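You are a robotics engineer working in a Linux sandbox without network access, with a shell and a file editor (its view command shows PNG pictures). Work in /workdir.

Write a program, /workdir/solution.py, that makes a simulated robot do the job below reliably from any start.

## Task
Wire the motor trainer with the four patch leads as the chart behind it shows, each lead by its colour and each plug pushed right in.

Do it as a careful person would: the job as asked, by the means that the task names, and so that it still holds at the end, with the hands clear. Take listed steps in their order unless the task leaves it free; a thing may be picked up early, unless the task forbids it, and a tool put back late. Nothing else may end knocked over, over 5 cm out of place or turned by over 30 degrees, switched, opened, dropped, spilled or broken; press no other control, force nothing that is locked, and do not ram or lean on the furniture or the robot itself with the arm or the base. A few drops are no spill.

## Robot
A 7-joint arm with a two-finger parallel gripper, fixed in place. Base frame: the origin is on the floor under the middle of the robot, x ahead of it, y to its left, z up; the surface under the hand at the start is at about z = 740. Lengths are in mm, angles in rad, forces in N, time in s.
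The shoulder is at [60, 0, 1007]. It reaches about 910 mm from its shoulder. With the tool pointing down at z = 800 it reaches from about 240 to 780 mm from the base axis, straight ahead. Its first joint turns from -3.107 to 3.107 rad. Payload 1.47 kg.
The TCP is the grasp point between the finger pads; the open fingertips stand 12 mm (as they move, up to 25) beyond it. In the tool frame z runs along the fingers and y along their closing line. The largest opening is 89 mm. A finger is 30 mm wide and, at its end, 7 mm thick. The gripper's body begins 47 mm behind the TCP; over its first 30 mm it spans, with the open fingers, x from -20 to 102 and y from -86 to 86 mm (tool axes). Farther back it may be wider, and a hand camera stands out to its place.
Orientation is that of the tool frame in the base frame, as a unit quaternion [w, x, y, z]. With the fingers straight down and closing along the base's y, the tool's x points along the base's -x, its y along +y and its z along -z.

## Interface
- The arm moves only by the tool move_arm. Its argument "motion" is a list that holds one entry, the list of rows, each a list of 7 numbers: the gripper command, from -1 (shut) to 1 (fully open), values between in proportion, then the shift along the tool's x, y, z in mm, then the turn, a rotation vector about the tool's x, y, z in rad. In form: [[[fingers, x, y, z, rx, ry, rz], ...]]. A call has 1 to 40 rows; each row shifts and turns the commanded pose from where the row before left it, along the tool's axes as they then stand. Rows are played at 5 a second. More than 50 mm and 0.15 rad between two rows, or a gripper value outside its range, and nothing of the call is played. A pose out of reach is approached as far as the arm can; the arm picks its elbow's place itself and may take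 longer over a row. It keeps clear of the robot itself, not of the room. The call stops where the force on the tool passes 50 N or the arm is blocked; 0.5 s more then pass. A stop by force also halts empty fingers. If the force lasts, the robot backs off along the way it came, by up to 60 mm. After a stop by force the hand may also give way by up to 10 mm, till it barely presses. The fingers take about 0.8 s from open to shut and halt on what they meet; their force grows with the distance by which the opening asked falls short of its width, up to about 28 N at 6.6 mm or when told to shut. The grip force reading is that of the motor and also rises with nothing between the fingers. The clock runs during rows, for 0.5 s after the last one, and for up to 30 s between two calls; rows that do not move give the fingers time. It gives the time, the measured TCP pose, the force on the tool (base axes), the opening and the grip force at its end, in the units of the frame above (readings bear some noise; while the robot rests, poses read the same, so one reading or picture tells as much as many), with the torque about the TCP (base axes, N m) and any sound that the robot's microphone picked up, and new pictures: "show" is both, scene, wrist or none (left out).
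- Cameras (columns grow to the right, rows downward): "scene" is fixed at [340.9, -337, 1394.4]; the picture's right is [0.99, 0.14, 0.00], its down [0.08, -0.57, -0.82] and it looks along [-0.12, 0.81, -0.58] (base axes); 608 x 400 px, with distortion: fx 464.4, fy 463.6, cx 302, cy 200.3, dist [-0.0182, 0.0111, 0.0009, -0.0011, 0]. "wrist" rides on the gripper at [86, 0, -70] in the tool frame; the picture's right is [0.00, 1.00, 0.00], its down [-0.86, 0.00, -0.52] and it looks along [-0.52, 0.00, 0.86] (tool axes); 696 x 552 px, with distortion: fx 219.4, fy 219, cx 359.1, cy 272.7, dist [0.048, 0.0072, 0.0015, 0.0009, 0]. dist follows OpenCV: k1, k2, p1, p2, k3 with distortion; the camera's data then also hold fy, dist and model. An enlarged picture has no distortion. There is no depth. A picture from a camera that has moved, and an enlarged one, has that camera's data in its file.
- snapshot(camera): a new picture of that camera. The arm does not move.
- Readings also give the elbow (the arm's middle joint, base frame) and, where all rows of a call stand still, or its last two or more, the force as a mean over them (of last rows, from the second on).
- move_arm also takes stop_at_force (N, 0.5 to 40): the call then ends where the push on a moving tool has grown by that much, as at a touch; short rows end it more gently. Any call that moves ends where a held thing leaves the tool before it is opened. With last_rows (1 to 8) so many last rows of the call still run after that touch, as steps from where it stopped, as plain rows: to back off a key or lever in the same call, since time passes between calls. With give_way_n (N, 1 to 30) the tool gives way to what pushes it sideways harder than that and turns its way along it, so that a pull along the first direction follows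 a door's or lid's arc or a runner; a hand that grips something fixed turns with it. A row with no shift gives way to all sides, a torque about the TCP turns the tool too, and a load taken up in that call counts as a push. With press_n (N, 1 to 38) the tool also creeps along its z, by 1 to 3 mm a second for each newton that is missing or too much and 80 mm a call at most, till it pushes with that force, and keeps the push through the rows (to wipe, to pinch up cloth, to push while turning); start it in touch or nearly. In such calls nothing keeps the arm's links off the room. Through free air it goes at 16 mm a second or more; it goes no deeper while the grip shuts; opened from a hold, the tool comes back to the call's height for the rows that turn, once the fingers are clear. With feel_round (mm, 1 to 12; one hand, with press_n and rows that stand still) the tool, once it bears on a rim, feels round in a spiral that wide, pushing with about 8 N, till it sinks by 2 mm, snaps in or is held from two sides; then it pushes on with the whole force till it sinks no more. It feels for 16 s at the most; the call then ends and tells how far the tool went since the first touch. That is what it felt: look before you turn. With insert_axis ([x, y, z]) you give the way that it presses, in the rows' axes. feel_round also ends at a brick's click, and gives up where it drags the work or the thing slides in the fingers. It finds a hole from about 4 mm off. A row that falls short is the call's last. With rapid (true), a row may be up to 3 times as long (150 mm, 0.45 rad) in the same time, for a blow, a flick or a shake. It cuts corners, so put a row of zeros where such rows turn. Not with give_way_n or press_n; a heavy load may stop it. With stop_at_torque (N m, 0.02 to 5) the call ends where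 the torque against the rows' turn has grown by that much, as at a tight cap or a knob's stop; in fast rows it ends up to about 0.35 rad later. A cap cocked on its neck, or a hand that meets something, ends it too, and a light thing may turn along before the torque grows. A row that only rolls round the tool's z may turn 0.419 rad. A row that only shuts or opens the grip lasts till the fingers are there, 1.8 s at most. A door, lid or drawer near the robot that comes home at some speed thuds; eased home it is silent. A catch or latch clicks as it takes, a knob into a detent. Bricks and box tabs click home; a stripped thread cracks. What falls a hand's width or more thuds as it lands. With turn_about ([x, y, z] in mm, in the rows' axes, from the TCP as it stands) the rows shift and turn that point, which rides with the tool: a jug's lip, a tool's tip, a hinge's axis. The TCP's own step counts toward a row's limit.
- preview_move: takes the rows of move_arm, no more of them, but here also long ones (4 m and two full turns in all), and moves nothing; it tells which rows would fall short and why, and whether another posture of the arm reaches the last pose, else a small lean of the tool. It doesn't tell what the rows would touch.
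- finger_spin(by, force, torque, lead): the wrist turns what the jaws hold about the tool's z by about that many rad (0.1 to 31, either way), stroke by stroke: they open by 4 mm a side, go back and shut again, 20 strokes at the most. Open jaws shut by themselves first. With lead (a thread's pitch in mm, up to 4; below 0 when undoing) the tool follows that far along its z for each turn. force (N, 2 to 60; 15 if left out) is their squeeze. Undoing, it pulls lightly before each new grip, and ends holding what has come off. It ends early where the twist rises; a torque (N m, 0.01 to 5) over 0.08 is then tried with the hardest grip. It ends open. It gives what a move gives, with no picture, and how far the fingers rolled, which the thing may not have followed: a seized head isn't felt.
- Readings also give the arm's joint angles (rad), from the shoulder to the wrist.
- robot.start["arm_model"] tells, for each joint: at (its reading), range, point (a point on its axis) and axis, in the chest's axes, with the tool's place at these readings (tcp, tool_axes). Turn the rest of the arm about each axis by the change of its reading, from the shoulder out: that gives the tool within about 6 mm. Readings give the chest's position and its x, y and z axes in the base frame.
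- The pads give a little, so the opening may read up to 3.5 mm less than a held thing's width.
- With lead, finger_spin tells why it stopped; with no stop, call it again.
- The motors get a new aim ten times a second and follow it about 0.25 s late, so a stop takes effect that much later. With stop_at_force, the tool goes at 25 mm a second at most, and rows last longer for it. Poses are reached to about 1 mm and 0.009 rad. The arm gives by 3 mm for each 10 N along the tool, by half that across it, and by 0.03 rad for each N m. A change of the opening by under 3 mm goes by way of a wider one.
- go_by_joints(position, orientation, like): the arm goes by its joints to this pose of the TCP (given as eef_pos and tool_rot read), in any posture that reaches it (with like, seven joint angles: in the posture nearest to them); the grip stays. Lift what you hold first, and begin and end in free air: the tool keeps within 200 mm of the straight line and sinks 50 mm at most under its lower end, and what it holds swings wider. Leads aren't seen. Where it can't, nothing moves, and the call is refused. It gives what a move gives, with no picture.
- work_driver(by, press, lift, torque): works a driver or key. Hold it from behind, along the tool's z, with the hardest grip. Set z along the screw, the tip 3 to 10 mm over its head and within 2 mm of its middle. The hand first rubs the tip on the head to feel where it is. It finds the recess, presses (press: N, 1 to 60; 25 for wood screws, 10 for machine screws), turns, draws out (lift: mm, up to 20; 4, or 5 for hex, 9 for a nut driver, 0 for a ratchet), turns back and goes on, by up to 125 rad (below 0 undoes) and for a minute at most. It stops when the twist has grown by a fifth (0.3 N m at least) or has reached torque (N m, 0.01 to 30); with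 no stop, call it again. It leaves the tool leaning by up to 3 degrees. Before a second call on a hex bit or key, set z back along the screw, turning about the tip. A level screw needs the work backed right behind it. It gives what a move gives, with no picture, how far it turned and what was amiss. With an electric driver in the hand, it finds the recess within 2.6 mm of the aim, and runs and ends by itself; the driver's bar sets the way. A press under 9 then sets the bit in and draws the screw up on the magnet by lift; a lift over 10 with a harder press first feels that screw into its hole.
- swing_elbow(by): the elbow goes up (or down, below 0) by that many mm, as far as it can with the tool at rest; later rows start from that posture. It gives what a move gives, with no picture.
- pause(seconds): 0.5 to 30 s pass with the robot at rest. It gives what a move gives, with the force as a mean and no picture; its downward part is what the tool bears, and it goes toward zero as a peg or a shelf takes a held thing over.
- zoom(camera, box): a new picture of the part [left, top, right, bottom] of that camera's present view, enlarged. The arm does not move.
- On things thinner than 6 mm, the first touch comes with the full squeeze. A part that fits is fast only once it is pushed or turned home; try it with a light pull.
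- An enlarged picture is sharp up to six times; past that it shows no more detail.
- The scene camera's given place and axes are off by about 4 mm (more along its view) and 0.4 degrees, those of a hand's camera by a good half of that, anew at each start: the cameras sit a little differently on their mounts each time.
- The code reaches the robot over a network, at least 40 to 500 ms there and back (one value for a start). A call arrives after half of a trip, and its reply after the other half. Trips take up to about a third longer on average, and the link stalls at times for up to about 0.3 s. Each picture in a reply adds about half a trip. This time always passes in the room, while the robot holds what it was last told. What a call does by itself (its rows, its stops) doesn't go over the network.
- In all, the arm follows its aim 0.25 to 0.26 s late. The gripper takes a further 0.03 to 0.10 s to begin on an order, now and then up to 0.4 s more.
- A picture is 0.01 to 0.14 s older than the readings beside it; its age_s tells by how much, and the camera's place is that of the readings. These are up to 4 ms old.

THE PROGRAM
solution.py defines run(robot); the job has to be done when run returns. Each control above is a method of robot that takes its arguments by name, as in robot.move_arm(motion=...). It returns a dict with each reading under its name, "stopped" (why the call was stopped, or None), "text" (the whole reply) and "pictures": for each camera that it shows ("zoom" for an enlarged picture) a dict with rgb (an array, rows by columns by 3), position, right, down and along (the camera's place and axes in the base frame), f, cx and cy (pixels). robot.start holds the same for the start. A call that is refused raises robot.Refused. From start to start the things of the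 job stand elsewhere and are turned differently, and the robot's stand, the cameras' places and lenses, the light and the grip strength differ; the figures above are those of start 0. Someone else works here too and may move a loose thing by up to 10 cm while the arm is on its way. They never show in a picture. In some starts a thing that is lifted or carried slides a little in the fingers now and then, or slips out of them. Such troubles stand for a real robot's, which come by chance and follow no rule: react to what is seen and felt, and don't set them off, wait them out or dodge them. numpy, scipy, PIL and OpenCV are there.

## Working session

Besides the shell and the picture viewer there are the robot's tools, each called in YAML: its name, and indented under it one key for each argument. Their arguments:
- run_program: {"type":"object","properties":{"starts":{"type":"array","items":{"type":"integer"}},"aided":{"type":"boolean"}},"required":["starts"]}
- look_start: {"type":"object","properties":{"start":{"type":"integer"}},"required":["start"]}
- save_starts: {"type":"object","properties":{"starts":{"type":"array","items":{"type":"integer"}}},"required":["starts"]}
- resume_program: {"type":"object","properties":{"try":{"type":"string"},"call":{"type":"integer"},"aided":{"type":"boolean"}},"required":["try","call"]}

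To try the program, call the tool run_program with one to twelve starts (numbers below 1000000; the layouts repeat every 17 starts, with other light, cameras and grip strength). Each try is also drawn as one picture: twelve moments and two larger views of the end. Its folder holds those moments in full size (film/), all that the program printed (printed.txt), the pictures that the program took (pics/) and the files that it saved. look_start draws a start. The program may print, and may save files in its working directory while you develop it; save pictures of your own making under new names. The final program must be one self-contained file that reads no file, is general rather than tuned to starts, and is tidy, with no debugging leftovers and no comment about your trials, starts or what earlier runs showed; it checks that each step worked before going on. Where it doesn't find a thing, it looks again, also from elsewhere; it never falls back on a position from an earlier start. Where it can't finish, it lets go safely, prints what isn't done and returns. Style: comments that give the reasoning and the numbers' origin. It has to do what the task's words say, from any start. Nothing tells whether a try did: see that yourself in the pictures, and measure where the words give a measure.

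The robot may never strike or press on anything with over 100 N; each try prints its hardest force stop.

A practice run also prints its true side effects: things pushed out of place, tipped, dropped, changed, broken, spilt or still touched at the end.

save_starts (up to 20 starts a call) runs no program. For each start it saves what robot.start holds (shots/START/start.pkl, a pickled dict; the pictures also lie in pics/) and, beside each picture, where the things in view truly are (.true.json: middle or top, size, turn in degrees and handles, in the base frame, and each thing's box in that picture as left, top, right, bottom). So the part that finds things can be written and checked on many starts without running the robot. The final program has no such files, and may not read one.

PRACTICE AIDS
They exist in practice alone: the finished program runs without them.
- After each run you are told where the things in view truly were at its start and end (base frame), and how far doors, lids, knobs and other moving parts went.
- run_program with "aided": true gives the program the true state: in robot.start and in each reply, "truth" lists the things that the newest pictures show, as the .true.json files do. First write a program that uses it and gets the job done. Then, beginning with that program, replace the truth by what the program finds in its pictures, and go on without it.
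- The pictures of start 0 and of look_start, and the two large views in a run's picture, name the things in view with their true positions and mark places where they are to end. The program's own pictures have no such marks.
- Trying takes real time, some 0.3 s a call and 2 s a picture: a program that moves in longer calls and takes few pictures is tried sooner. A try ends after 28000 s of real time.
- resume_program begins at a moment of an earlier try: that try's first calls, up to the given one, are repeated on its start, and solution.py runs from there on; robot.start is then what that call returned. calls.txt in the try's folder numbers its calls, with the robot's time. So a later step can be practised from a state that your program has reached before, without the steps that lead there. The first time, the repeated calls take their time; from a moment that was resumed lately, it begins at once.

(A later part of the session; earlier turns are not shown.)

run_program:
  starts: [40,41,42,43,44,45,46,47,48,49,50]
  aided: true

```text
start 40: the program ran to its end; ended at 620 s after 249 calls; force stops 0; side effects: none; picture: runs/015_start40/film.png
truly, at the start (base frame, mm): red patch lead middle [296.0, 385.0, 744.0]; red patch plug middle [338.0, 490.0, 746.0], turned -46.0 degrees; red patch plug middle [406.0, 409.0, 746.0], turned -52.0 degrees; black patch lead middle [185.0, 512.0, 743.0]; black patch plug middle [167.0, 621.0, 746.0], turned -15.0 degrees; black patch plug middle [254.0, 598.0, 746.0], turned -15.0 degrees; yellow patch lead middle [491.0, 215.0, 743.0]; yellow patch plug middle [468.0, 323.0, 746.0], turned -12.0 degrees; yellow patch plug middle [556.0, 305.0, 746.0], turned -12.0 degrees; blue patch lead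 middle [374.0, 351.0, 743.0]; blue patch plug middle [376.0, 462.0, 746.0], turned -28.0 degrees; blue patch plug middle [458.0, 422.0, 746.0], turned -23.0 degrees
truly, at the end (base frame, mm): red patch lead middle [254.0, 561.0, 769.0]; red patch plug middle [279.0, 675.0, 782.0], turned -45.0 degrees; red patch plug middle [367.0, 586.0, 782.0], turned -45.0 degrees; black patch lead middle [286.0, 530.0, 767.0]; black patch plug middle [311.0, 643.0, 782.0], turned -45.0 degrees; black patch plug middle [399.0, 555.0, 782.0], turned -45.0 degrees; yellow patch lead middle [429.0, 394.0, 771.0]; yellow patch plug middle [434.0, 519.0, 782.0], turned -45.0 degrees; yellow patch plug middle [555.0, 399.0, 782.0], turned -45.0 degrees; blue patch lead middle [424.0, 389.0, 766.0]; blue patch plug middle [466.0, 488.0, 782.0], turned -45.0 degrees; blue patch plug middle [523.0, 431.0, 782.0], turned -45.0 degrees; wiring chart middle [574.0, 694.0, 915.0], turned -45.0 degrees
truly, parts that move: brown kit box inner wall turns from 90 (shut) to 0 (open) degrees: -0 at the start, -0 to -0 on the way, -0 at the end
bla-p; bla2; bla4; red-p; red3; red1; blu7; blu6; yel-p; yel8; yel5; All four leads are plugged in as the chart shows. END 8

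start 41: the program ran to its end; ended at 560 s after 234 calls; force stops 0; side effects: none; picture: runs/015_start41/film.png
truly, at the start (base frame, mm): red patch lead middle [275.0, 452.0, 744.0]; red patch plug middle [275.0, 563.0, 746.0], turned -24.0 degrees; red patch plug middle [356.0, 524.0, 746.0], turned -24.0 degrees; black patch lead middle [75.0, 582.0, 743.0]; black patch plug middle [168.0, 642.0, 746.0], turned -81.0 degrees; black patch plug middle [182.0, 553.0, 746.0], turned -81.0 degrees; yellow patch lead middle [367.0, 323.0, 744.0]; yellow patch plug middle [378.0, 430.0, 746.0], turned -34.0 degrees; yellow patch plug middle [466.0, 384.0, 746.0], turned -36.0 degrees; blue patch lead middle [316.0, 388.0, 743.0]; blue patch plug middle [379.0, 479.0, 746.0], turned -60.0 degrees; blue patch plug middle [423.0, 405.0, 746.0], turned -53.0 degrees; pocket multimeter middle [559.0, 132.0, 748.0], turned 43.0 degrees
truly, at the end (base frame, mm): red patch lead middle [303.0, 551.0, 777.0]; red patch plug middle [279.0, 675.0, 782.0], turned -44.0 degrees; red patch plug middle [367.0, 586.0, 782.0], turned -44.0 degrees; black patch lead middle [285.0, 529.0, 778.0]; black patch plug middle [311.0, 643.0, 782.0], turned -45.0 degrees; black patch plug middle [399.0, 555.0, 782.0], turned -45.0 degrees; yellow patch lead middle [430.0, 395.0, 765.0]; yellow patch plug middle [434.0, 519.0, 782.0], turned -45.0 degrees; yellow patch plug middle [555.0, 399.0, 782.0], turned -45.0 degrees; blue patch lead middle [413.0, 453.0, 778.0]; blue patch plug middle [466.0, 488.0, 782.0], turned -45.0 degrees; blue patch plug middle [522.0, 431.0, 782.0], turned -46.0 degrees; wiring chart middle [574.0, 694.0, 915.0], turned -45.0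 degrees
truly, parts that move: brown kit box inner wall turns from 90 (shut) to 0 (open) degrees: -0 at the start, -0 to -0 on the way, -0 at the end
yel5; yel8; red3; red1; blu-p; blu6; blu7; bla-p; bla2; bla4; All four leads are plugged in as the chart shows. END 8

start 42: the program ran to its end; ended at 517 s after 234 calls; force stops 0; side effects: none; picture: runs/015_start42/film.png
truly, at the start (base frame, mm): red patch lead middle [203.0, 377.0, 743.0]; red patch plug middle [269.0, 465.0, 746.0], turned -61.0 degrees; red patch plug middle [313.0, 386.0, 746.0], turned -61.0 degrees; black patch lead middle [99.0, 489.0, 743.0]; black patch plug middle [147.0, 588.0, 746.0], turned -50.0 degrees; black patch plug middle [205.0, 519.0, 746.0], turned -50.0 degrees; yellow patch lead middle [233.0, 191.0, 742.0]; yellow patch plug middle [318.0, 262.0, 746.0], turned -74.0 degrees; yellow patch plug middle [343.0, 175.0, 746.0], turned -74.0 degrees; blue patch lead middle [322.0, 240.0, 743.0]; blue patch plug middle [344.0, 348.0, 746.0], turned -36.0 degrees; blue patch plug middle [417.0, 295.0, 746.0], turned -36.0 degrees
truly, at the end (base frame, mm): red patch lead middle [229.0, 448.0, 769.0]; red patch plug middle [243.0, 569.0, 782.0], turned -45.0 degrees; red patch plug middle [332.0, 480.0, 782.0], turned -45.0 degrees; black patch lead middle [243.0, 434.0, 768.0]; black patch plug middle [275.0, 537.0, 782.0], turned -45.0 degrees; black patch plug middle [363.0, 449.0, 782.0], turned -45.0 degrees; yellow patch lead middle [393.0, 288.0, 771.0]; yellow patch plug middle [399.0, 413.0, 782.0], turned -45.0 degrees; yellow patch plug middle [519.0, 293.0, 782.0], turned -45.0 degrees; blue patch lead middle [389.0, 283.0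, 766.0]; blue patch plug middle [431.0, 381.0, 782.0], turned -45.0 degrees; blue patch plug middle [487.0, 325.0, 782.0], turned -45.0 degrees; wiring chart middle [608.0, 529.0, 915.0], turned -45.0 degrees
truly, parts that move: brown kit box inner wall turns from 90 (shut) to 0 (open) degrees: -0 at the start, -0 to -0 on the way, -0 at the end
blu6; blu7; bla-p; bla2; bla4; red1; red3; yel-p; yel5; yel8; All four leads are plugged in as the chart shows. END 8

start 43: the program ran to its end; ended at 825 s after 364 calls; force stops 0; side effects: none; picture: runs/015_start43/film.png
truly, at the start (base frame, mm): red patch lead middle [262.0, 408.0, 743.0]; red patch plug middle [288.0, 514.0, 746.0], turned -38.0 degrees; red patch plug middle [361.0, 461.0, 746.0], turned -40.0 degrees; black patch lead middle [153.0, 531.0, 743.0]; black patch plug middle [203.0, 629.0, 746.0], turned -51.0 degrees; black patch plug middle [260.0, 560.0, 746.0], turned -51.0 degrees; yellow patch lead middle [399.0, 252.0, 743.0]; yellow patch plug middle [429.0, 358.0, 746.0], turned -40.0 degrees; yellow patch plug middle [498.0, 301.0, 746.0], turned -40.0 degrees; blue patch lead middle [287.0, 396.0, 744.0]; blue patch plug middle [328.0, 498.0, 746.0], turned -45.0 degrees; blue patch plug middle [391.0, 434.0, 746.0], turned -46.0 degrees
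truly, at the end (base frame, mm): red patch lead middle [225.0, 548.0, 769.0]; red patch plug middle [208.0, 674.0, 782.0], turned -44.0 degrees; red patch plug middle [296.0, 586.0, 782.0], turned -44.0 degrees; black patch lead middle [220.0, 536.0, 761.0]; black patch plug middle [240.0, 643.0, 782.0], turned -45.0 degrees; black patch plug middle [328.0, 555.0, 782.0], turned -45.0 degrees; yellow patch lead middle [358.0, 393.0, 770.0]; yellow patch plug middle [363.0, 519.0, 782.0], turned -45.0 degrees; yellow patch plug middle [484.0, 399.0, 782.0], turned -45.0 degrees; blue patch lead middle [323.0, 391.0, 756.0]; blue patch plug middle [257.0, 512.0, 749.0], turned 14.0 degrees; blue patch plug middle [452.0, 431.0, 782.0], turned -45.0 degrees; wiring chart middle [503.0, 694.0, 915.0], turned -45.0 degrees
truly, parts that move: brown kit box inner wall turns from 90 (shut) to 0 (open) degrees: -0 at the start, -0 to -0 on the way, -0 at the end
bla2; bla4; red-p; red3; red1; blu7; blu-TUG; blu6; blue lead: something lies under the fingertips; blu-TUG; blue lead: the lead is caught; blu-TUG; blue lead: the lead is caught; blu-TUG; blue lead: the lead is caught; blu6; blue lead: something lies under the fingertips; yel-p; yel8; yel5; blu6; blue lead: something lies under the fingertips; blu-TUG; blue lead: the lead is caught; blu-TUG; blue lead: the lead is caught; Not done: no blue plug is seen right in DRIVER M2. END 7

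start 44: the program ran to its end; ended at 633 s after 249 calls; force stops 0; side effects: none; picture: runs/015_start44/film.png
truly, at the start (base frame, mm): red patch lead middle [277.0, 209.0, 744.0]; red patch plug middle [305.0, 316.0, 746.0], turned -38.0 degrees; red patch plug middle [376.0, 260.0, 746.0], turned -39.0 degrees; black patch lead middle [170.0, 277.0, 743.0]; black patch plug middle [184.0, 387.0, 746.0], turned -31.0 degrees; black patch plug middle [261.0, 340.0, 746.0], turned -31.0 degrees; yellow patch lead middle [493.0, 72.0, 743.0]; yellow patch plug middle [511.0, 181.0, 746.0], turned -33.0 degrees; yellow patch plug middle [587.0, 132.0, 746.0], turned -33.0 degrees; blue patch lead middle [332.0, 216.0, 743.0]; blue patch plug middle [371.0, 320.0, 746.0], turned -45.0 degrees; blue patch plug middle [435.0, 256.0, 746.0], turned -45.0 degrees; pocket multimeter middle [559.0, -10.0, 748.0], turned 43.0 degrees; servo carton middle [629.0, 61.0, 750.0], turned -41.0 degrees
truly, at the end (base frame, mm): red patch lead middle [254.0, 420.0, 769.0]; red patch plug middle [279.0, 533.0, 782.0], turned -45.0 degrees; red patch plug middle [367.0, 445.0, 782.0], turned -45.0 degrees; black patch lead middle [286.0, 389.0, 767.0]; black patch plug middle [311.0, 502.0, 782.0], turned -45.0 degrees; black patch plug middle [399.0, 413.0, 782.0], turned -45.0 degrees; yellow patch lead middle [429.0, 252.0, 771.0]; yellow patch plug middle [434.0, 378.0, 782.0], turned -45.0 degrees; yellow patch plug middle [555.0, 258.0, 782.0], turned -45.0 degrees; blue patch lead middle [424.0, 248.0, 766.0]; blue patch plug middle [466.0, 346.0, 782.0], turned -45.0 degrees; blue patch plug middle [523.0, 289.0, 782.0], turned -45.0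 degrees; wiring chart middle [568.0, 560.0, 915.0], turned -45.0 degrees
truly, parts that move: brown kit box inner wall turns from 90 (shut) to 0 (open) degrees: -0 at the start, -0 to -0 on the way, -0 at the end
bla-p; bla2; bla4; red-p; red3; red1; blu7; blu6; yel-p; yel8; yel5; All four leads are plugged in as the chart shows. END 8

start 45: the program ran to its end; ended at 488 s after 222 calls; force stops 1, the hardest at 80 N; side effects: patch black is still touched; picture: runs/015_start45/film.png
truly, at the start (base frame, mm): red patch lead middle [297.0, 368.0, 743.0]; red patch plug middle [375.0, 453.0, 746.0], turned -73.0 degrees; red patch plug middle [401.0, 367.0, 746.0], turned -73.0 degrees; black patch lead middle [187.0, 337.0, 743.0]; black patch plug middle [266.0, 414.0, 746.0], turned -70.0 degrees; black patch plug middle [297.0, 330.0, 746.0], turned -70.0 degrees; yellow patch lead middle [480.0, 136.0, 743.0]; yellow patch plug middle [531.0, 234.0, 746.0], turned -49.0 degrees; yellow patch plug middle [586.0, 165.0, 746.0], turned -50.0 degrees; blue patch lead middle [486.0, 156.0, 744.0]; blue patch plug middle [482.0, 262.0, 746.0], turned -28.0 degrees; blue patch plug middle [580.0, 229.0, 746.0], turned -30.0 degrees; processor module middle [94.0, 599.0, 761.0], turned -45.0 degrees; blue fuse middle [169.0, 623.0, 762.0], turned -45.0 degrees; red fuse middle [131.0, 660.0, 762.0], turned -45.0 degrees; terminal plug middle [218.0, 673.0, 765.0], turned -45.0 degrees
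truly, at the end (base frame, mm): red patch lead middle [331.0, 415.0, 768.0]; red patch plug middle [349.0, 534.0, 782.0], turned -45.0 degrees; red patch plug middle [438.0, 445.0, 782.0], turned -46.0 degrees; black patch lead middle [447.0, 351.0, 958.0]; black patch plug middle [477.0, 357.0, 812.0], turned 13.0 degrees; black patch plug middle [458.0, 356.0, 927.0], turned 58.0 degrees; yellow patch lead middle [497.0, 255.0, 769.0]; yellow patch plug middle [505.0, 378.0, 782.0], turned -45.0 degrees; yellow patch plug middle [625.0, 258.0, 782.0], turned -46.0 degrees; blue patch lead middle [492.0, 251.0, 767.0]; blue patch plug middle [537.0, 346.0, 782.0], turned -46.0 degrees; blue patch plug middle [593.0, 290.0, 782.0], turned -45.0 degrees; wiring chart middle [645.0, 553.0, 915.0], turned -45.0 degrees
truly, parts that move: brown kit box inner wall turns from 90 (shut) to 0 (open) degrees: -0 at the start, -0 to -0 on the way, -0 at the end
red1; red3; blu6; blu7; yel8; yel5; bla2; bla4; black lead: something lies under the fingertips; bla-TUG; black lead: the lead is caught; SEEN 0+6; SEEN 0+6; SEEN 0+6; Not done: no black plug is seen right in SUPPLY GND.; Not done: no black plug is seen right in DRIVER GND. END 6

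start 46: the program ran to its end; ended at 682 s after 252 calls; force stops 0; side effects: none; picture: runs/015_start46/film.png
truly, at the start (base frame, mm): red patch lead middle [265.0, 311.0, 744.0]; red patch plug middle [308.0, 413.0, 746.0], turned -47.0 degrees; red patch plug middle [369.0, 347.0, 746.0], turned -47.0 degrees; black patch lead middle [48.0, 427.0, 743.0]; black patch plug middle [99.0, 525.0, 746.0], turned -52.0 degrees; black patch plug middle [155.0, 454.0, 746.0], turned -52.0 degrees; yellow patch lead middle [413.0, 122.0, 743.0]; yellow patch plug middle [448.0, 227.0, 746.0], turned -42.0 degrees; yellow patch plug middle [514.0, 167.0, 746.0], turned -42.0 degrees; blue patch lead middle [304.0, 301.0, 743.0]; blue patch plug middle [343.0, 405.0, 746.0], turned -44.0 degrees; blue patch plug middle [407.0, 342.0, 746.0], turned -44.0 degrees; processor module middle [-12.0, 635.0, 761.0], turned -45.0 degrees; blue fuse middle [63.0, 658.0, 762.0], turned -45.0 degrees; encoder knob middle [-62.0, 684.0, 768.0], turned -45.0 degrees; red fuse middle [25.0, 696.0, 762.0], turned -45.0 degrees
truly, at the end (base frame, mm): red patch lead middle [229.0, 448.0, 768.0]; red patch plug middle [243.0, 569.0, 782.0], turned -45.0 degrees; red patch plug middle [332.0, 480.0, 782.0], turned -45.0 degrees; black patch lead middle [243.0, 434.0, 766.0]; black patch plug middle [275.0, 537.0, 782.0], turned -45.0 degrees; black patch plug middle [363.0, 449.0, 782.0], turned -45.0 degrees; yellow patch lead middle [394.0, 287.0, 769.0]; yellow patch plug middle [399.0, 413.0, 782.0], turned -44.0 degrees; yellow patch plug middle [519.0, 293.0, 782.0], turned -45.0 degrees; blue patch lead middle [389.0, 282.0, 768.0]; blue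 patch plug middle [431.0, 381.0, 782.0], turned -45.0 degrees; blue patch plug middle [487.0, 325.0, 782.0], turned -45.0 degrees; wiring chart middle [538.0, 588.0, 915.0], turned -45.0 degrees
truly, parts that move: brown kit box inner wall turns from 90 (shut) to 0 (open) degrees: -0 at the start, -0 to -0 on the way, -0 at the end
bla-p; bla2; bla4; red-p; red3; red1; yel-p; yel8; yel5; blu7; blu6; All four leads are plugged in as the chart shows. END 8

start 47: the program ran to its end; ended at 647 s after 269 calls; force stops 0; side effects: none; picture: runs/015_start47/film.png
truly, at the start (base frame, mm): red patch lead middle [298.0, 257.0, 744.0]; red patch plug middle [355.0, 351.0, 746.0], turned -55.0 degrees; red patch plug middle [406.0, 278.0, 746.0], turned -55.0 degrees; black patch lead middle [208.0, 395.0, 743.0]; black patch plug middle [249.0, 497.0, 746.0], turned -46.0 degrees; black patch plug middle [312.0, 433.0, 746.0], turned -46.0 degrees; yellow patch lead middle [361.0, 110.0, 743.0]; yellow patch plug middle [428.0, 198.0, 746.0], turned -61.0 degrees; yellow patch plug middle [472.0, 120.0, 746.0], turned -61.0 degrees; blue patch lead middle [245.0, 251.0, 743.0]; blue patch plug middle [292.0, 351.0, 746.0], turned -49.0 degrees; blue patch plug middle [351.0, 282.0, 746.0], turned -50.0 degrees; wiring chart middle [574.0, 553.0, 915.0], turned -45.0 degrees; blue fuse middle [98.0, 623.0, 762.0], turned -45.0 degrees; terminal plug middle [148.0, 672.0, 765.0], turned -45.0 degrees; processor module middle [23.0, 599.0, 761.0], turned -45.0 degrees
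truly, at the end (base frame, mm): red patch lead middle [260.0, 418.0, 762.0]; red patch plug middle [278.0, 533.0, 782.0], turned -45.0 degrees; red patch plug middle [367.0, 445.0, 782.0], turned -45.0 degrees; black patch lead middle [278.0, 402.0, 764.0]; black patch plug middle [311.0, 502.0, 782.0], turned -45.0 degrees; black patch plug middle [399.0, 413.0, 782.0], turned -45.0 degrees; yellow patch lead middle [429.0, 252.0, 768.0]; yellow patch plug middle [434.0, 378.0, 782.0], turned -45.0 degrees; yellow patch plug middle [555.0, 258.0, 782.0], turned -45.0 degrees; blue patch lead middle [424.0, 247.0, 769.0]; blue patch plug middle [466.0, 346.0, 782.0], turned -45.0 degrees; blue patch plug middle [523.0, 290.0, 782.0], turned -45.0 degrees; wiring chart middle [574.0, 553.0, 915.0], turned -45.0 degrees
truly, parts that move: brown kit box inner wall turns from 90 (shut) to 0 (open) degrees: -0 at the start, -0 to -0 on the way, -0 at the end
red-p; red3; red1; yel-p; yel8; yel5; blu-p; blu7; blu6; bla2; bla4; All four leads are plugged in as the chart shows. END 8

start 48: the program ran to its end; ended at 585 s after 238 calls; force stops 0; side effects: none; picture: runs/015_start48/film.png
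truly, at the start (base frame, mm): red patch lead middle [377.0, 186.0, 743.0]; red patch plug middle [471.0, 244.0, 746.0], turned -83.0 degrees; red patch plug middle [483.0, 155.0, 746.0], turned -83.0 degrees; black patch lead middle [258.0, 237.0, 742.0]; black patch plug middle [363.0, 271.0, 746.0], turned -96.0 degrees; black patch plug middle [354.0, 182.0, 746.0], turned -96.0 degrees; yellow patch lead middle [269.0, -175.0, 743.0]; yellow patch plug middle [369.0, -129.0, 746.0], turned -90.0 degrees; yellow patch plug middle [370.0, -219.0, 746.0], turned -90.0 degrees; blue patch lead middle [362.0, -92.0, 745.0]; blue patch plug middle [472.0, -76.0, 746.0], turned -107.0 degrees; blue patch plug middle [447.0, -162.0, 746.0], turned -107.0 degrees; wiring chart middle [752.0, 4.0, 915.0], turned -91.0 degrees; servo carton middle [438.0, -352.0, 750.0], turned -86.0 degrees; pocket multimeter middle [338.0, -352.0, 748.0], turned -2.0 degrees; jumper wire carton middle [533.0, -352.0, 748.0], turned -93.0 degrees
truly, at the end (base frame, mm): red patch lead middle [427.0, 167.0, 767.0]; red patch plug middle [524.0, 230.0, 782.0], turned -90.0 degrees; red patch plug middle [524.0, 105.0, 782.0], turned -90.0 degrees; black patch lead middle [427.0, 122.0, 769.0]; black patch plug middle [524.0, 185.0, 782.0], turned -90.0 degrees; black patch plug middle [524.0, 60.0, 782.0], turned -90.0 degrees; yellow patch lead middle [431.0, -75.0, 771.0]; yellow patch plug middle [524.0, 10.0, 782.0], turned -90.0 degrees; yellow patch plug middle [524.0, -160.0, 782.0], turned -90.0 degrees; blue patch lead middle [425.0, -78.0, 769.0]; blue patch plug middle [524.0, -35.0, 782.0], turned -90.0 degrees; blue patch plug middle [524.0, -115.0, 782.0], turned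 -90.0 degrees; wiring chart middle [752.0, 4.0, 915.0], turned -91.0 degrees
truly, parts that move: brown kit box inner wall turns from 90 (shut) to 0 (open) degrees: -0 at the start, -0 to -0 on the way, -0 at the end
bla-p; bla2; bla4; red1; red3; blu6; blu7; yel-p; yel8; yel5; All four leads are plugged in as the chart shows. END 8

start 49: the program ran to its end; ended at 617 s after 249 calls; force stops 0; side effects: none; picture: runs/015_start49/film.png
truly, at the start (base frame, mm): red patch lead middle [255.0, 238.0, 743.0]; red patch plug middle [280.0, 347.0, 746.0], turned -37.0 degrees; red patch plug middle [352.0, 292.0, 746.0], turned -36.0 degrees; black patch lead middle [85.0, 410.0, 743.0]; black patch plug middle [111.0, 517.0, 746.0], turned -38.0 degrees; black patch plug middle [182.0, 462.0, 746.0], turned -38.0 degrees; yellow patch lead middle [440.0, 145.0, 743.0]; yellow patch plug middle [467.0, 252.0, 746.0], turned -38.0 degrees; yellow patch plug middle [538.0, 196.0, 746.0], turned -38.0 degrees; blue patch lead middle [317.0, 296.0, 743.0]; blue patch plug middle [355.0, 400.0, 746.0], turned -44.0 degrees; blue patch plug middle [420.0, 337.0, 746.0], turned -44.0 degrees; blue fuse middle [63.0, 658.0, 762.0], turned -45.0 degrees; wiring chart middle [519.0, 621.0, 915.0], turned -45.0 degrees; terminal plug middle [112.0, 708.0, 765.0], turned -45.0 degrees; processor module middle [-12.0, 635.0, 761.0], turned -45.0 degrees
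truly, at the end (base frame, mm): red patch lead middle [219.0, 456.0, 769.0]; red patch plug middle [244.0, 569.0, 782.0], turned -45.0 degrees; red patch plug middle [332.0, 480.0, 782.0], turned -45.0 degrees; black patch lead middle [251.0, 424.0, 767.0]; black patch plug middle [275.0, 537.0, 782.0], turned -45.0 degrees; black patch plug middle [364.0, 449.0, 782.0], turned -45.0 degrees; yellow patch lead middle [393.0, 288.0, 771.0]; yellow patch plug middle [399.0, 413.0, 782.0], turned -45.0 degrees; yellow patch plug middle [519.0, 293.0, 782.0], turned -45.0 degrees; blue patch lead middle [389.0, 283.0, 766.0]; blue patch plug middle [431.0, 381.0, 782.0], turned -45.0 degrees; blue patch plug middle [488.0, 325.0, 782.0], turned -45.0 degrees; wiring chart middle [519.0, 621.0, 915.0], turned -45.0 degrees
truly, parts that move: brown kit box inner wall turns from 90 (shut) to 0 (open) degrees: -0 at the start, -0 to -0 on the way, -0 at the end
bla-p; bla2; bla4; red-p; red3; red1; blu7; blu6; yel-p; yel8; yel5; All four leads are plugged in as the chart shows. END 8

start 50: the program ran to its end; ended at 688 s after 316 calls; force stops 0; side effects: none; picture: runs/015_start50/film.png
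truly, at the start (base frame, mm): red patch lead middle [364.0, 268.0, 746.0]; red patch plug middle [474.0, 295.0, 746.0], turned -97.0 degrees; red patch plug middle [453.0, 206.0, 746.0], turned -102.0 degrees; black patch lead middle [347.0, 260.0, 743.0]; black patch plug middle [429.0, 342.0, 746.0], turned -67.0 degrees; black patch plug middle [453.0, 254.0, 746.0], turned -67.0 degrees; yellow patch lead middle [365.0, -161.0, 743.0]; yellow patch plug middle [457.0, -99.0, 746.0], turned -80.0 degrees; yellow patch plug middle [472.0, -187.0, 746.0], turned -80.0 degrees; blue patch lead middle [323.0, 97.0, 743.0]; blue patch plug middle [429.0, 131.0, 746.0], turned -96.0 degrees; blue patch plug middle [419.0, 41.0, 746.0], turned -96.0 degrees; wiring chart middle [749.0, 93.0, 915.0], turned -90.0 degrees; blue fuse middle [460.0, 471.0, 762.0], turned -90.0 degrees
truly, at the end (base frame, mm): red patch lead middle [429.0, 206.0, 763.0]; red patch plug middle [524.0, 279.0, 782.0], turned -89.0 degrees; red patch plug middle [524.0, 155.0, 782.0], turned -90.0 degrees; black patch lead middle [431.0, 188.0, 765.0]; black patch plug middle [524.0, 235.0, 782.0], turned -90.0 degrees; black patch plug middle [524.0, 110.0, 782.0], turned -90.0 degrees; yellow patch lead middle [431.0, -25.0, 771.0]; yellow patch plug middle [524.0, 60.0, 782.0], turned -90.0 degrees; yellow patch plug middle [524.0, -110.0, 782.0], turned -90.0 degrees; blue patch lead middle [425.0, -25.0, 766.0]; blue patch plug middle [524.0, 15.0, 782.0], turned -90.0 degrees; blue patch plug middle [524.0, -65.0, 782.0], turned -90.0 degrees; wiring chart middle [749.0, 93.0, 915.0], turned -90.0 degrees
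truly, parts that move: brown kit box inner wall turns from 90 (shut) to 0 (open) degrees: -0 at the start, -0 to -0 on the way, -0 at the end
red1; red3; blu-p; blu6; blu7; yel-p; yel8; yel5; bla-p; bla2; bla4; black lead: the plug is no longer where it was; bla-TUG; black lead: the lead is caught; bla4; black lead: something lies under the fingertips; bla-TUG; black lead: the lead is caught; bla4; All four leads are plugged in as the chart shows. END 8
```

```bash
cd /workdir && ls && wc -l src/* && cat src/a_base.py src/d_plan.py
```

```text
build.sh
core.py
crop.py
dev.py
ed.py
f.sh
f1.py
f2.py
geo.py
lg.sh
lib0.py
mkres.py
mont.py
pics
rs.py
runs
shots
solution.py
src
src_010
src_014
start0
sv.py
tmp
  139 src/a_base.py
  192 src/b_trainer.py
  294 src/c_leads.py
   19 src/collect.py
  248 src/d_plan.py
  120 src/e_arm.py
  343 src/f_job.py
   48 src/z_dbg.py
 1403 total
"""Wire the motor trainer with its four patch leads, as the chart behind it shows.

The program finds the trainer, measures its sockets and reads the chart. Then it repeats:
survey the leads in 3-D with the wrist camera, plan an order in which no lead hangs over a
plug that is still to be picked up, and move one plug. It ends when a survey shows all eight
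plugs right in.

Most lengths are in the bench frame (mm): x along the trainer's face, from the supply to the
motor; y into the face, so the leads lie at y < 0; z up from the bench top. A heading is the
direction of a plug's pin, or of the hand that holds it: 0 at the face, positive to the left.
"""
from collections import Counter, defaultdict, namedtuple
from itertools import combinations, permutations

import cv2
import numpy as np
from scipy import ndimage
from scipy.optimize import least_squares, minimize
from scipy.spatial import cKDTree
from scipy.spatial.transform import Rotation

BENCH_Z = 740.0                 # from the task's text; the wrist camera refines it

# The trainer's three boxes, measured by triangulation with the wrist camera.
BOXES = (("SUPPLY", -267, -123), ("DRIVER", -98, 98), ("MOTOR", 123, 267))
SOCKET_X = np.array([-240.0, -195, -150, -70, -25, 25, 70, 150, 195, 240])
SOCKET_NAMES = ("5 V", "12 V", "GND", "V+", "GND", "M1", "M2", "A", "B", "TACH")
SOCKET_Z = 42.0
BOX_HEIGHT = 90.0

# A plug along its axis, from the middle of its 30 x 12 x 12 mm body, measured likewise.
PIN_TIP, BODY_HALF, SLEEVE_END, PLUG_RADIUS = 33.0, 15.0, -28.0, 6.0
CABLE_LENGTH = 290.0
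COLOURS = ("red", "yellow", "blue", "black")     # black last: the others' shadows mimic it

# The wrist camera in the tool frame, from the robot's data (columns: right, down, along).
CAMERA_AT = np.array([86.0, 0.0, -70.0])
CAMERA_AXES = np.array([[0, 1, 0], [-0.8557, 0, -0.5175], [-0.5175, 0, 0.8557]]).T
OPENING = 21.0                  # to straddle a plug with 4.5 mm to spare on each side
TIGHT_OPENING = 18.0            # 3 mm to spare, where things lie close
CABLE_OPENING = 15.0            # a cable is 5 mm thick, and curved
MOST_ASKEW = 0.55               # rad: the closing pads still turn a plug by that much
GRIP_BACK = 6.0                 # behind the body's middle, so the fingers end short of the face
UP = np.array([0.0, 0.0, 1.0])


class Trouble(Exception):
    """A step did not work."""


def turn(heading, pitch=0.0, roll=0.0):
    """Axes whose y points along the heading, raised by pitch and rolled about itself."""
    return Rotation.from_euler("ZXY", [heading, pitch, roll]).as_matrix()


def forward(heading):
    return np.array([-np.sin(heading), np.cos(heading), 0.0])


def heading_of(direction):
    return np.arctan2(-direction[..., 0], direction[..., 1])


def hand_axes(heading, lean=0.0):
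    """Fingers down, camera behind them: it then sees a held plug's pin and the socket."""
    return turn(heading, lean) @ np.array([[0.0, -1, 0], [-1, 0, 0], [0, 0, -1]])


def wrap(angle):
    return (angle + np.pi) % (2 * np.pi) - np.pi


def plane_grid(origin, across, along, columns, rows):
    """Points of a plane as an array of rows x columns x 3."""
    return (np.asarray(origin, float) + np.multiply.outer(columns, across)[None]
            + np.multiply.outer(rows, along)[:, None])


class Frame:
    """A frame given by its origin and axes in the robot's base frame."""

    def __init__(self, origin=(0, 0, 0), heading=0.0):
        self.origin, self.axes = np.array(origin, float), turn(heading)
        self.heading = heading

    def local(self, point):
        return (np.asarray(point, float) - self.origin) @ self.axes

    def base(self, point):
        return self.origin + self.axes @ point

    def moved(self, shift, angle):
        return Frame(self.base(np.asarray(shift, float)), self.heading + angle)


class View:
    """A picture with its camera's place and axes."""

    def __init__(self, picture, at, axes):
        self.picture, self.rgb, self.at, self.axes = picture, picture["rgb"], at, axes
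        self.lens = np.array([[picture["f"], 0, picture["cx"]],
                              [0, picture.get("fy", picture["f"]), picture["cy"]], [0, 0, 1]])
        self.dist = np.array(picture.get("dist", np.zeros(5)), float)

    @classmethod
    def as_given(cls, picture, frame):
        axes = np.stack([picture[k] for k in ("right", "down", "along")], 1)
        axes = Rotation.from_matrix(frame.axes.T @ axes).as_matrix()
        return cls(picture, frame.local(picture["position"]), axes)

    def project(self, points):
        seen = (np.asarray(points, float) - self.at) @ self.axes
        depth = np.maximum(seen[..., 2], 1.0)
        x, y = (np.clip(seen[..., i] / depth, -5, 5) for i in (0, 1))
        k1, k2, p1, p2, k3 = self.dist
        r2 = x * x + y * y
        gain = 1 + r2 * (k1 + r2 * (k2 + r2 * k3))
        bent = np.stack([x * gain + 2 * p1 * x * y + p2 * (r2 + 2 * x * x),
                         y * gain + p1 * (r2 + 2 * y * y) + 2 * p2 * x * y], -1)
        return bent * np.diag(self.lens)[:2] + self.lens[:2, 2]

    def rays(self, pixels):
        pixels = np.asarray(pixels, float)
        flat = cv2.undistortPointsIter(pixels.reshape(-1, 1, 2), self.lens, self.dist, None, None,
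                                       (cv2.TERM_CRITERIA_COUNT, 20, 0))[:, 0]
        rays = np.c_[flat, np.ones(len(flat))] @ self.axes.T
        rays /= np.linalg.norm(rays, axis=1, keepdims=True)
        return rays.reshape(pixels.shape[:-1] + (3,))

    def shows(self, points):
        pixels = self.project(points)
        return ((pixels >= 0) & (pixels <= np.array(self.rgb.shape[1::-1]) - 1)).all(-1)

    def sample(self, image, grid, outside=0):
        """What an image of this view's size shows at a grid of points."""
        return cv2.remap(image, self.project(grid).astype(np.float32), None, cv2.INTER_LINEAR,
                         borderValue=outside)


# ---------------------------------------------------------------- planning
# The leads lie across each other, and a plugged-in one hangs in a loop over the rest. They are
# taken one by one, in the order that tangles least. Poses are arrays (..., 3): x, y, heading.

SPOTS = np.array([(x, y, heading) for x in range(-280, 281, 20) for y in range(-75, -240, -32)
                  for heading in (-0.5, 0, 0.5)], float)
TUG_POINTS = 20                 # of a cable, 8 mm apart: a plug is drawn by its own half


def pose_of(plug):
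    return np.array([*plug.at[:2], plug.heading])


def socket_pose(socket):
    return np.array([SOCKET_X[socket], -BODY_HALF, 0.0])


def beside(pose, right, ahead):
    """The point so far to the right of a pose and ahead of it."""
    cos, sin = np.cos(pose[..., 2]), np.sin(pose[..., 2])
    return pose[..., :2] + np.stack([right * cos - ahead * sin, right * sin + ahead * cos], -1)


def room(pose, points, length=15.0, opening=OPENING):
    """The gap between the open fingers at a plug's pose and the nearest of points (..., n, 2)."""
    offsets = points[..., :2] - beside(pose, 0, -GRIP_BACK)[..., None, :]
    cos, sin = np.cos(pose[..., 2:]), np.sin(pose[..., 2:])
    across = offsets[..., 0] * cos + offsets[..., 1] * sin
    along = offsets[..., 1] * cos - offsets[..., 0] * sin
    return np.maximum(np.abs(across) - opening / 2 - 7, np.abs(along) - length).min(-1, initial=99)


def shortfall(gap, wanted):
    """0 for a gap as wide as wanted, rising to 1 for none."""
    return np.clip(1 - gap / wanted, 0, 1)


def loop_between(left, right):
    """Points (..., 40, 2) of a smooth curve of the cable's length that joins two plugs."""
    t, k = np.linspace(0, 1, 40)[:, None], np.arange(6)
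    weights = np.array([1, 5, 10, 10, 5, 1]) * t ** k * (1 - t) ** (5 - k)
    left, right = np.broadcast_arrays(left, right)
    depth = np.full(left.shape[:-1], 100.0)
    for _ in range(6):
        curve = weights @ np.stack([beside(pose, 0, SLEEVE_END - share * depth) for pose, share in (
            (left, 0), (left, 0.6), (left, 1), (right, 1), (right, 0.6), (right, 0))], -2)
        length = np.linalg.norm(np.diff(curve, axis=-2), axis=-1).sum(-1)
        depth = np.maximum(depth + 0.7 * (CABLE_LENGTH - length), 10)
    return curve


def strain(left, right):
    """The cost, in moves, of putting a lead's plugs at two poses.

    The cable bends no tighter than about 30 mm radius. Where such bends and the straight
    between them take over 200 mm of it, it begins to swing the other plug round and drag it;
    where the plugs pass each other, it twists.
    """
    reach = beside(right, -30, SLEEVE_END) - beside(left, 30, SLEEVE_END)
    needed = np.linalg.norm(reach, axis=-1) + 30 * (np.pi + right[..., 2] - left[..., 2])
    mean = (left[..., 2] + right[..., 2]) / 2
    passing = -15 - reach[..., 0] * np.cos(mean) - reach[..., 1] * np.sin(mean)
    return np.minimum((np.maximum(needed - 200, 0) / 45) ** 2 + (np.maximum(passing, 0) / 15) ** 2, 5)


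def hand_heading(arm, pose, side):
    """The heading nearest to a plug's that the hand can take there, wound to this side."""
    # The last joint ends 0.4 rad past the bearing when wound to the right; to the left,
    # where the robot's body keeps the elbow from helping, it ends at the bearing.
    turns = np.arange(-0.4 if side < 0 else 0, 3, 0.01) * side
    headings = arm.bearing(pose) + turns
    # The hand's body comes lower than the boxes' tops: 20 mm ahead, 102 behind, 80 aside.
    extent = np.maximum(20 * np.cos(headings), -102 * np.cos(headings)) + 80 * np.abs(np.sin(headings))
    overlap = np.maximum(extent + 4 + beside(pose, 0, -GRIP_BACK)[1], 0)
    return wrap(headings[(np.abs(wrap(headings - pose[2])) + overlap).argmin()])


def outline(plug):
    """Points round a plug, from its sleeve to its pin."""
    half_widths = {-26: 3, -20: 4, -14: 6, -7: 6, 0: 6, 7: 6, 14: 6, 20: 2, 26: 2, 32: 2}
    points = np.array([(side * half, y, 0) for y, half in half_widths.items() for side in (-1, 1)])
    return plug.at + points @ turn(plug.heading, plug.pitch).T


class Lead:
    """A lead's two plugs and sockets, left (0) and right (1), and what lies round it."""

    def __init__(self, arm, survey, colour, sockets):
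        self.arm, self.survey, self.colour, self.sockets = arm, survey, colour, sockets
        first, *rest = survey.plugs(colour)
        second = rest[0] if rest else self.hidden_plug(first)
        if first.socket in sockets:
            in_order = first.socket == sockets[0]
        else:
            ahead = forward(first.heading) + forward(second.heading)
            in_order = np.cross(second.at - first.at, ahead)[2] > 0
        self.plugs = [first, second] if in_order else [second, first]
        self.hidden_end = None if rest else int(in_order)
        self.poses = [pose_of(plug) for plug in self.plugs]
        self.goals = [socket_pose(socket) for socket in sockets]
        self.free_ends = [end for end in (0, 1) if self.plugs[end].socket != sockets[end]]
        self.loop = loop_between(*self.goals)
        self.points = survey.points[colour]
        self.others = np.vstack([survey.points[other] for other in COLOURS if other != colour])
        # A spot needs room for the fingers, and for the pin and the sleeve to lie flat.
        self.spot_costs = (1 + 3 * shortfall(room(SPOTS, self.others, 38), 14)
                           + shortfall(room(SPOTS, self.others[self.others[:, 2] > 18], 60), 8)
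                           + 0.3 * np.abs(SPOTS[:, 2]) + 9 * ~arm.reaches(SPOTS)
                           + 9 * (SPOTS[:, 2] - arm.bearing(SPOTS) > 0.4))

    def hidden_plug(self, partner):
        """A plug that does not show must be about where its cable is last seen."""
        before, last = self.survey.cable(partner)[[-3, -1]]
        heading = heading_of(last - before)
        return Plug(self.colour, last - SLEEVE_END * forward(heading), heading)

    def round_about(self, end, cable_points=5):
        """The points of all leads, but for this plug and the first part of its cable."""
        plug = self.plugs[end]
        own = np.vstack([outline(plug), self.survey.cable(plug)[:cable_points]])
        apart = cKDTree(own[:, :2]).query(self.points[:, :2])[0] > 8
        return np.vstack([self.others, self.points[apart]])

    def hemmed_in(self, end):
        """Whether the hand can't get at a plug: for another plug, the trainer or the distance."""
        plug, pose = self.plugs[end], self.poses[end]
        askew = min(abs(wrap(hand_heading(self.arm, pose, side) - pose[2])) for side in (-1, 1))
        if end == self.hidden_end or askew > MOST_ASKEW or not self.arm.reaches(pose, REACH):
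            return True
        return any(room(pose, outline(other), opening=TIGHT_OPENING) < 0
                   for other in self.survey.plugs()
                   if other is not plug and other.at[2] > plug.at[2] - 8)

    @staticmethod
    def strain(end, pose, partner):
        return strain(partner, pose) if end else strain(pose, partner)

    def costs_of_spots(self, end):
        """A cable follows when it is pulled, but buckles when its plug is moved backward."""
        x, y, _ = self.poses[end]
        return (self.spot_costs + np.maximum(y - 20 - SPOTS[:, 1], 0) / 40
                + 9 * (np.hypot(SPOTS[:, 0] - x, SPOTS[:, 1] - y) < 35))

    def spot_near(self, end, point, further_costs=0):
        costs = (self.spot_costs + self.strain(end, SPOTS, self.poses[1 - end]) + further_costs
                 + np.linalg.norm(SPOTS[:, :2] - point[:2], axis=1) / 80)
        return SPOTS[costs.argmin()]

    def next_move(self, grip_costs, detour_cost):
        """(end, spot) to begin the cheapest way in: straight to the socket, with no spot, or,
        where the cable is too short for that, by way of one or two spots on the bench."""
        if len(self.free_ends) == 1:
            return self.free_ends[0], None
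        options = []
        for end in (0, 1):
            partner, partner_goal = self.poses[1 - end], self.goals[1 - end]
            straight = self.strain(end, self.goals[end], partner)
            second_spot = (self.strain(end, SPOTS[:, None], SPOTS) + self.costs_of_spots(1 - end)
                           + self.strain(end, self.goals[end], SPOTS)).min(1)
            detours = (self.costs_of_spots(end) + self.strain(end, SPOTS, partner) + detour_cost
                       + np.minimum(self.strain(end, SPOTS, partner_goal), second_spot))
            options += [(grip_costs[end] / 2 + straight, end, None),
                        (grip_costs[end] / 2 + detours.min(), end, SPOTS[detours.argmin()])]
        return min(options, key=lambda option: option[0])[1:]

    def cable_grip(self, end, tries):
        """The best place to take a plug by its cable, as (cost, the hand's pose, height).

        It is near the plug and has room for the fingers. Each try grips farther back.
        """
        cable = self.survey.cable(self.plugs[end])[:TUG_POINTS]
        near, options = self.round_about(end, TUG_POINTS + 3), []
        for i in range(1, len(cable) - 1):
            for way in (cable[i - 1] - cable[i + 1], cable[i + 1] - cable[i - 1]):
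                along = np.array([*cable[i, :2], heading_of(way)])
                grip = np.array([*along[:2], hand_heading(self.arm, along, -1)])
                cost = (abs(i - 1 - 2 * tries) / 10 + 4 * abs(wrap(grip[2] - along[2]))
                        + 5 * shortfall(room(grip, near, opening=CABLE_OPENING) + 5, 10))
                cost += abs(grip[2]) / 6 + 9 * ~self.arm.reaches(grip)
                options.append((cost, grip, cable[i, 2]))
        return min(options, key=lambda option: option[0])

    def tug_goal(self, end, grip):
        """Where the hand has to draw the cable for its plug to come into the open. It turns
        no more than it must, since that would kink the cable."""
        pose = self.poses[end]
        shifts, away = SPOTS[:, :2] - pose[:2], grip[:2] - pose[:2]
        off_bench = (np.abs(grip[:2] + shifts) > np.subtract(FREE_BENCH, 20)).any(1)
        spot = self.spot_near(end, pose, 9 * off_bench + 9 * (grip[1] + shifts[:, 1] > -90)
                              + 4 * shortfall(shifts @ away / np.linalg.norm(away), 45))
        goal = grip + (*(spot - pose)[:2], 0)
        return np.array([*goal[:2], hand_heading(self.arm, goal, -1)])

    def grip_cost(self, end, tries):
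        return tries + (1 + self.cable_grip(end, tries)[0] if self.hemmed_in(end) else 0)


def cost_of_order(survey, early, late):
    """How much harder the job gets, in moves, if one lead is plugged in before another."""
    # Lifting a lead drags along one that lies on it.
    cost = 4.5 * max(survey.pinned(early.plugs[end], late.colour) for end in early.free_ends)
    for end in early.free_ends:
        cost += 2 * shortfall(room(early.poses[end], late.points), 3)
    left, right = SOCKET_X[early.sockets]
    for end in late.free_ends:
        x, y, _ = pose = late.poses[end]
        # A loop is easy to push aside where it hangs high and slack, 75 to 125 mm out.
        cost += shortfall(room(pose, early.loop) + 5, 15) * (1 if -125 < y < -75 else 1.5)
        within = left < x < right and y > early.loop[:, 1].min()
        # A plug that is lifted out of a loop hooks it, and the farther it goes, the tighter.
        cost += within * max(0, left - late.goals[end][0], late.goals[end][0] - right) / 45
    return cost


class History:
    """What has been tried, so that a move that does not work is not simply repeated."""

    def __init__(self):
        self.begun = None                        # the colour of the lead last moved
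        self.failed = []                         # plugs, as they lay
        self.detours = Counter()                 # by colour
        self.depths = defaultdict(list)          # by socket: readings of its plug when home

    def failures(self, plug):
        return sum(old.colour == plug.colour and np.linalg.norm(old.at - plug.at) < 20
                   for old in self.failed)

    def is_home(self, plug):
        """A plug that has not passed the socket's spring stands 4.5 mm proud. A survey is off
        by up to 2 mm, with the light on the plug, but by the same amount each time."""
        depths, depth = self.depths[plug.socket], plug.at[1] + BODY_HALF
        return depth > (np.median(depths) if depths else 0) - 2.25

    def note_home(self, plug):
        self.depths[plug.socket].append(plug.at[1] + BODY_HALF)


def plan(survey, leads, history):
    """The next move as (lead, end, spot). A lead that is begun is finished first, if it can be."""
    before = {pair: cost_of_order(survey, *pair) for pair in permutations(leads, 2)}
    grip_costs = {lead: {end: lead.grip_cost(end, history.failures(lead.plugs[end]))
                         for end in lead.free_ends} for lead in leads}
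    lead = min(permutations(leads), key=lambda order: (
        1.5 * min(grip_costs[order[0]].values()) - 5 * (order[0].colour == history.begun)
        + sum(before[pair] for pair in combinations(order, 2))))[0]
    return lead, *lead.next_move(grip_costs[lead], max(history.detours[lead.colour] - 1, 0))
```

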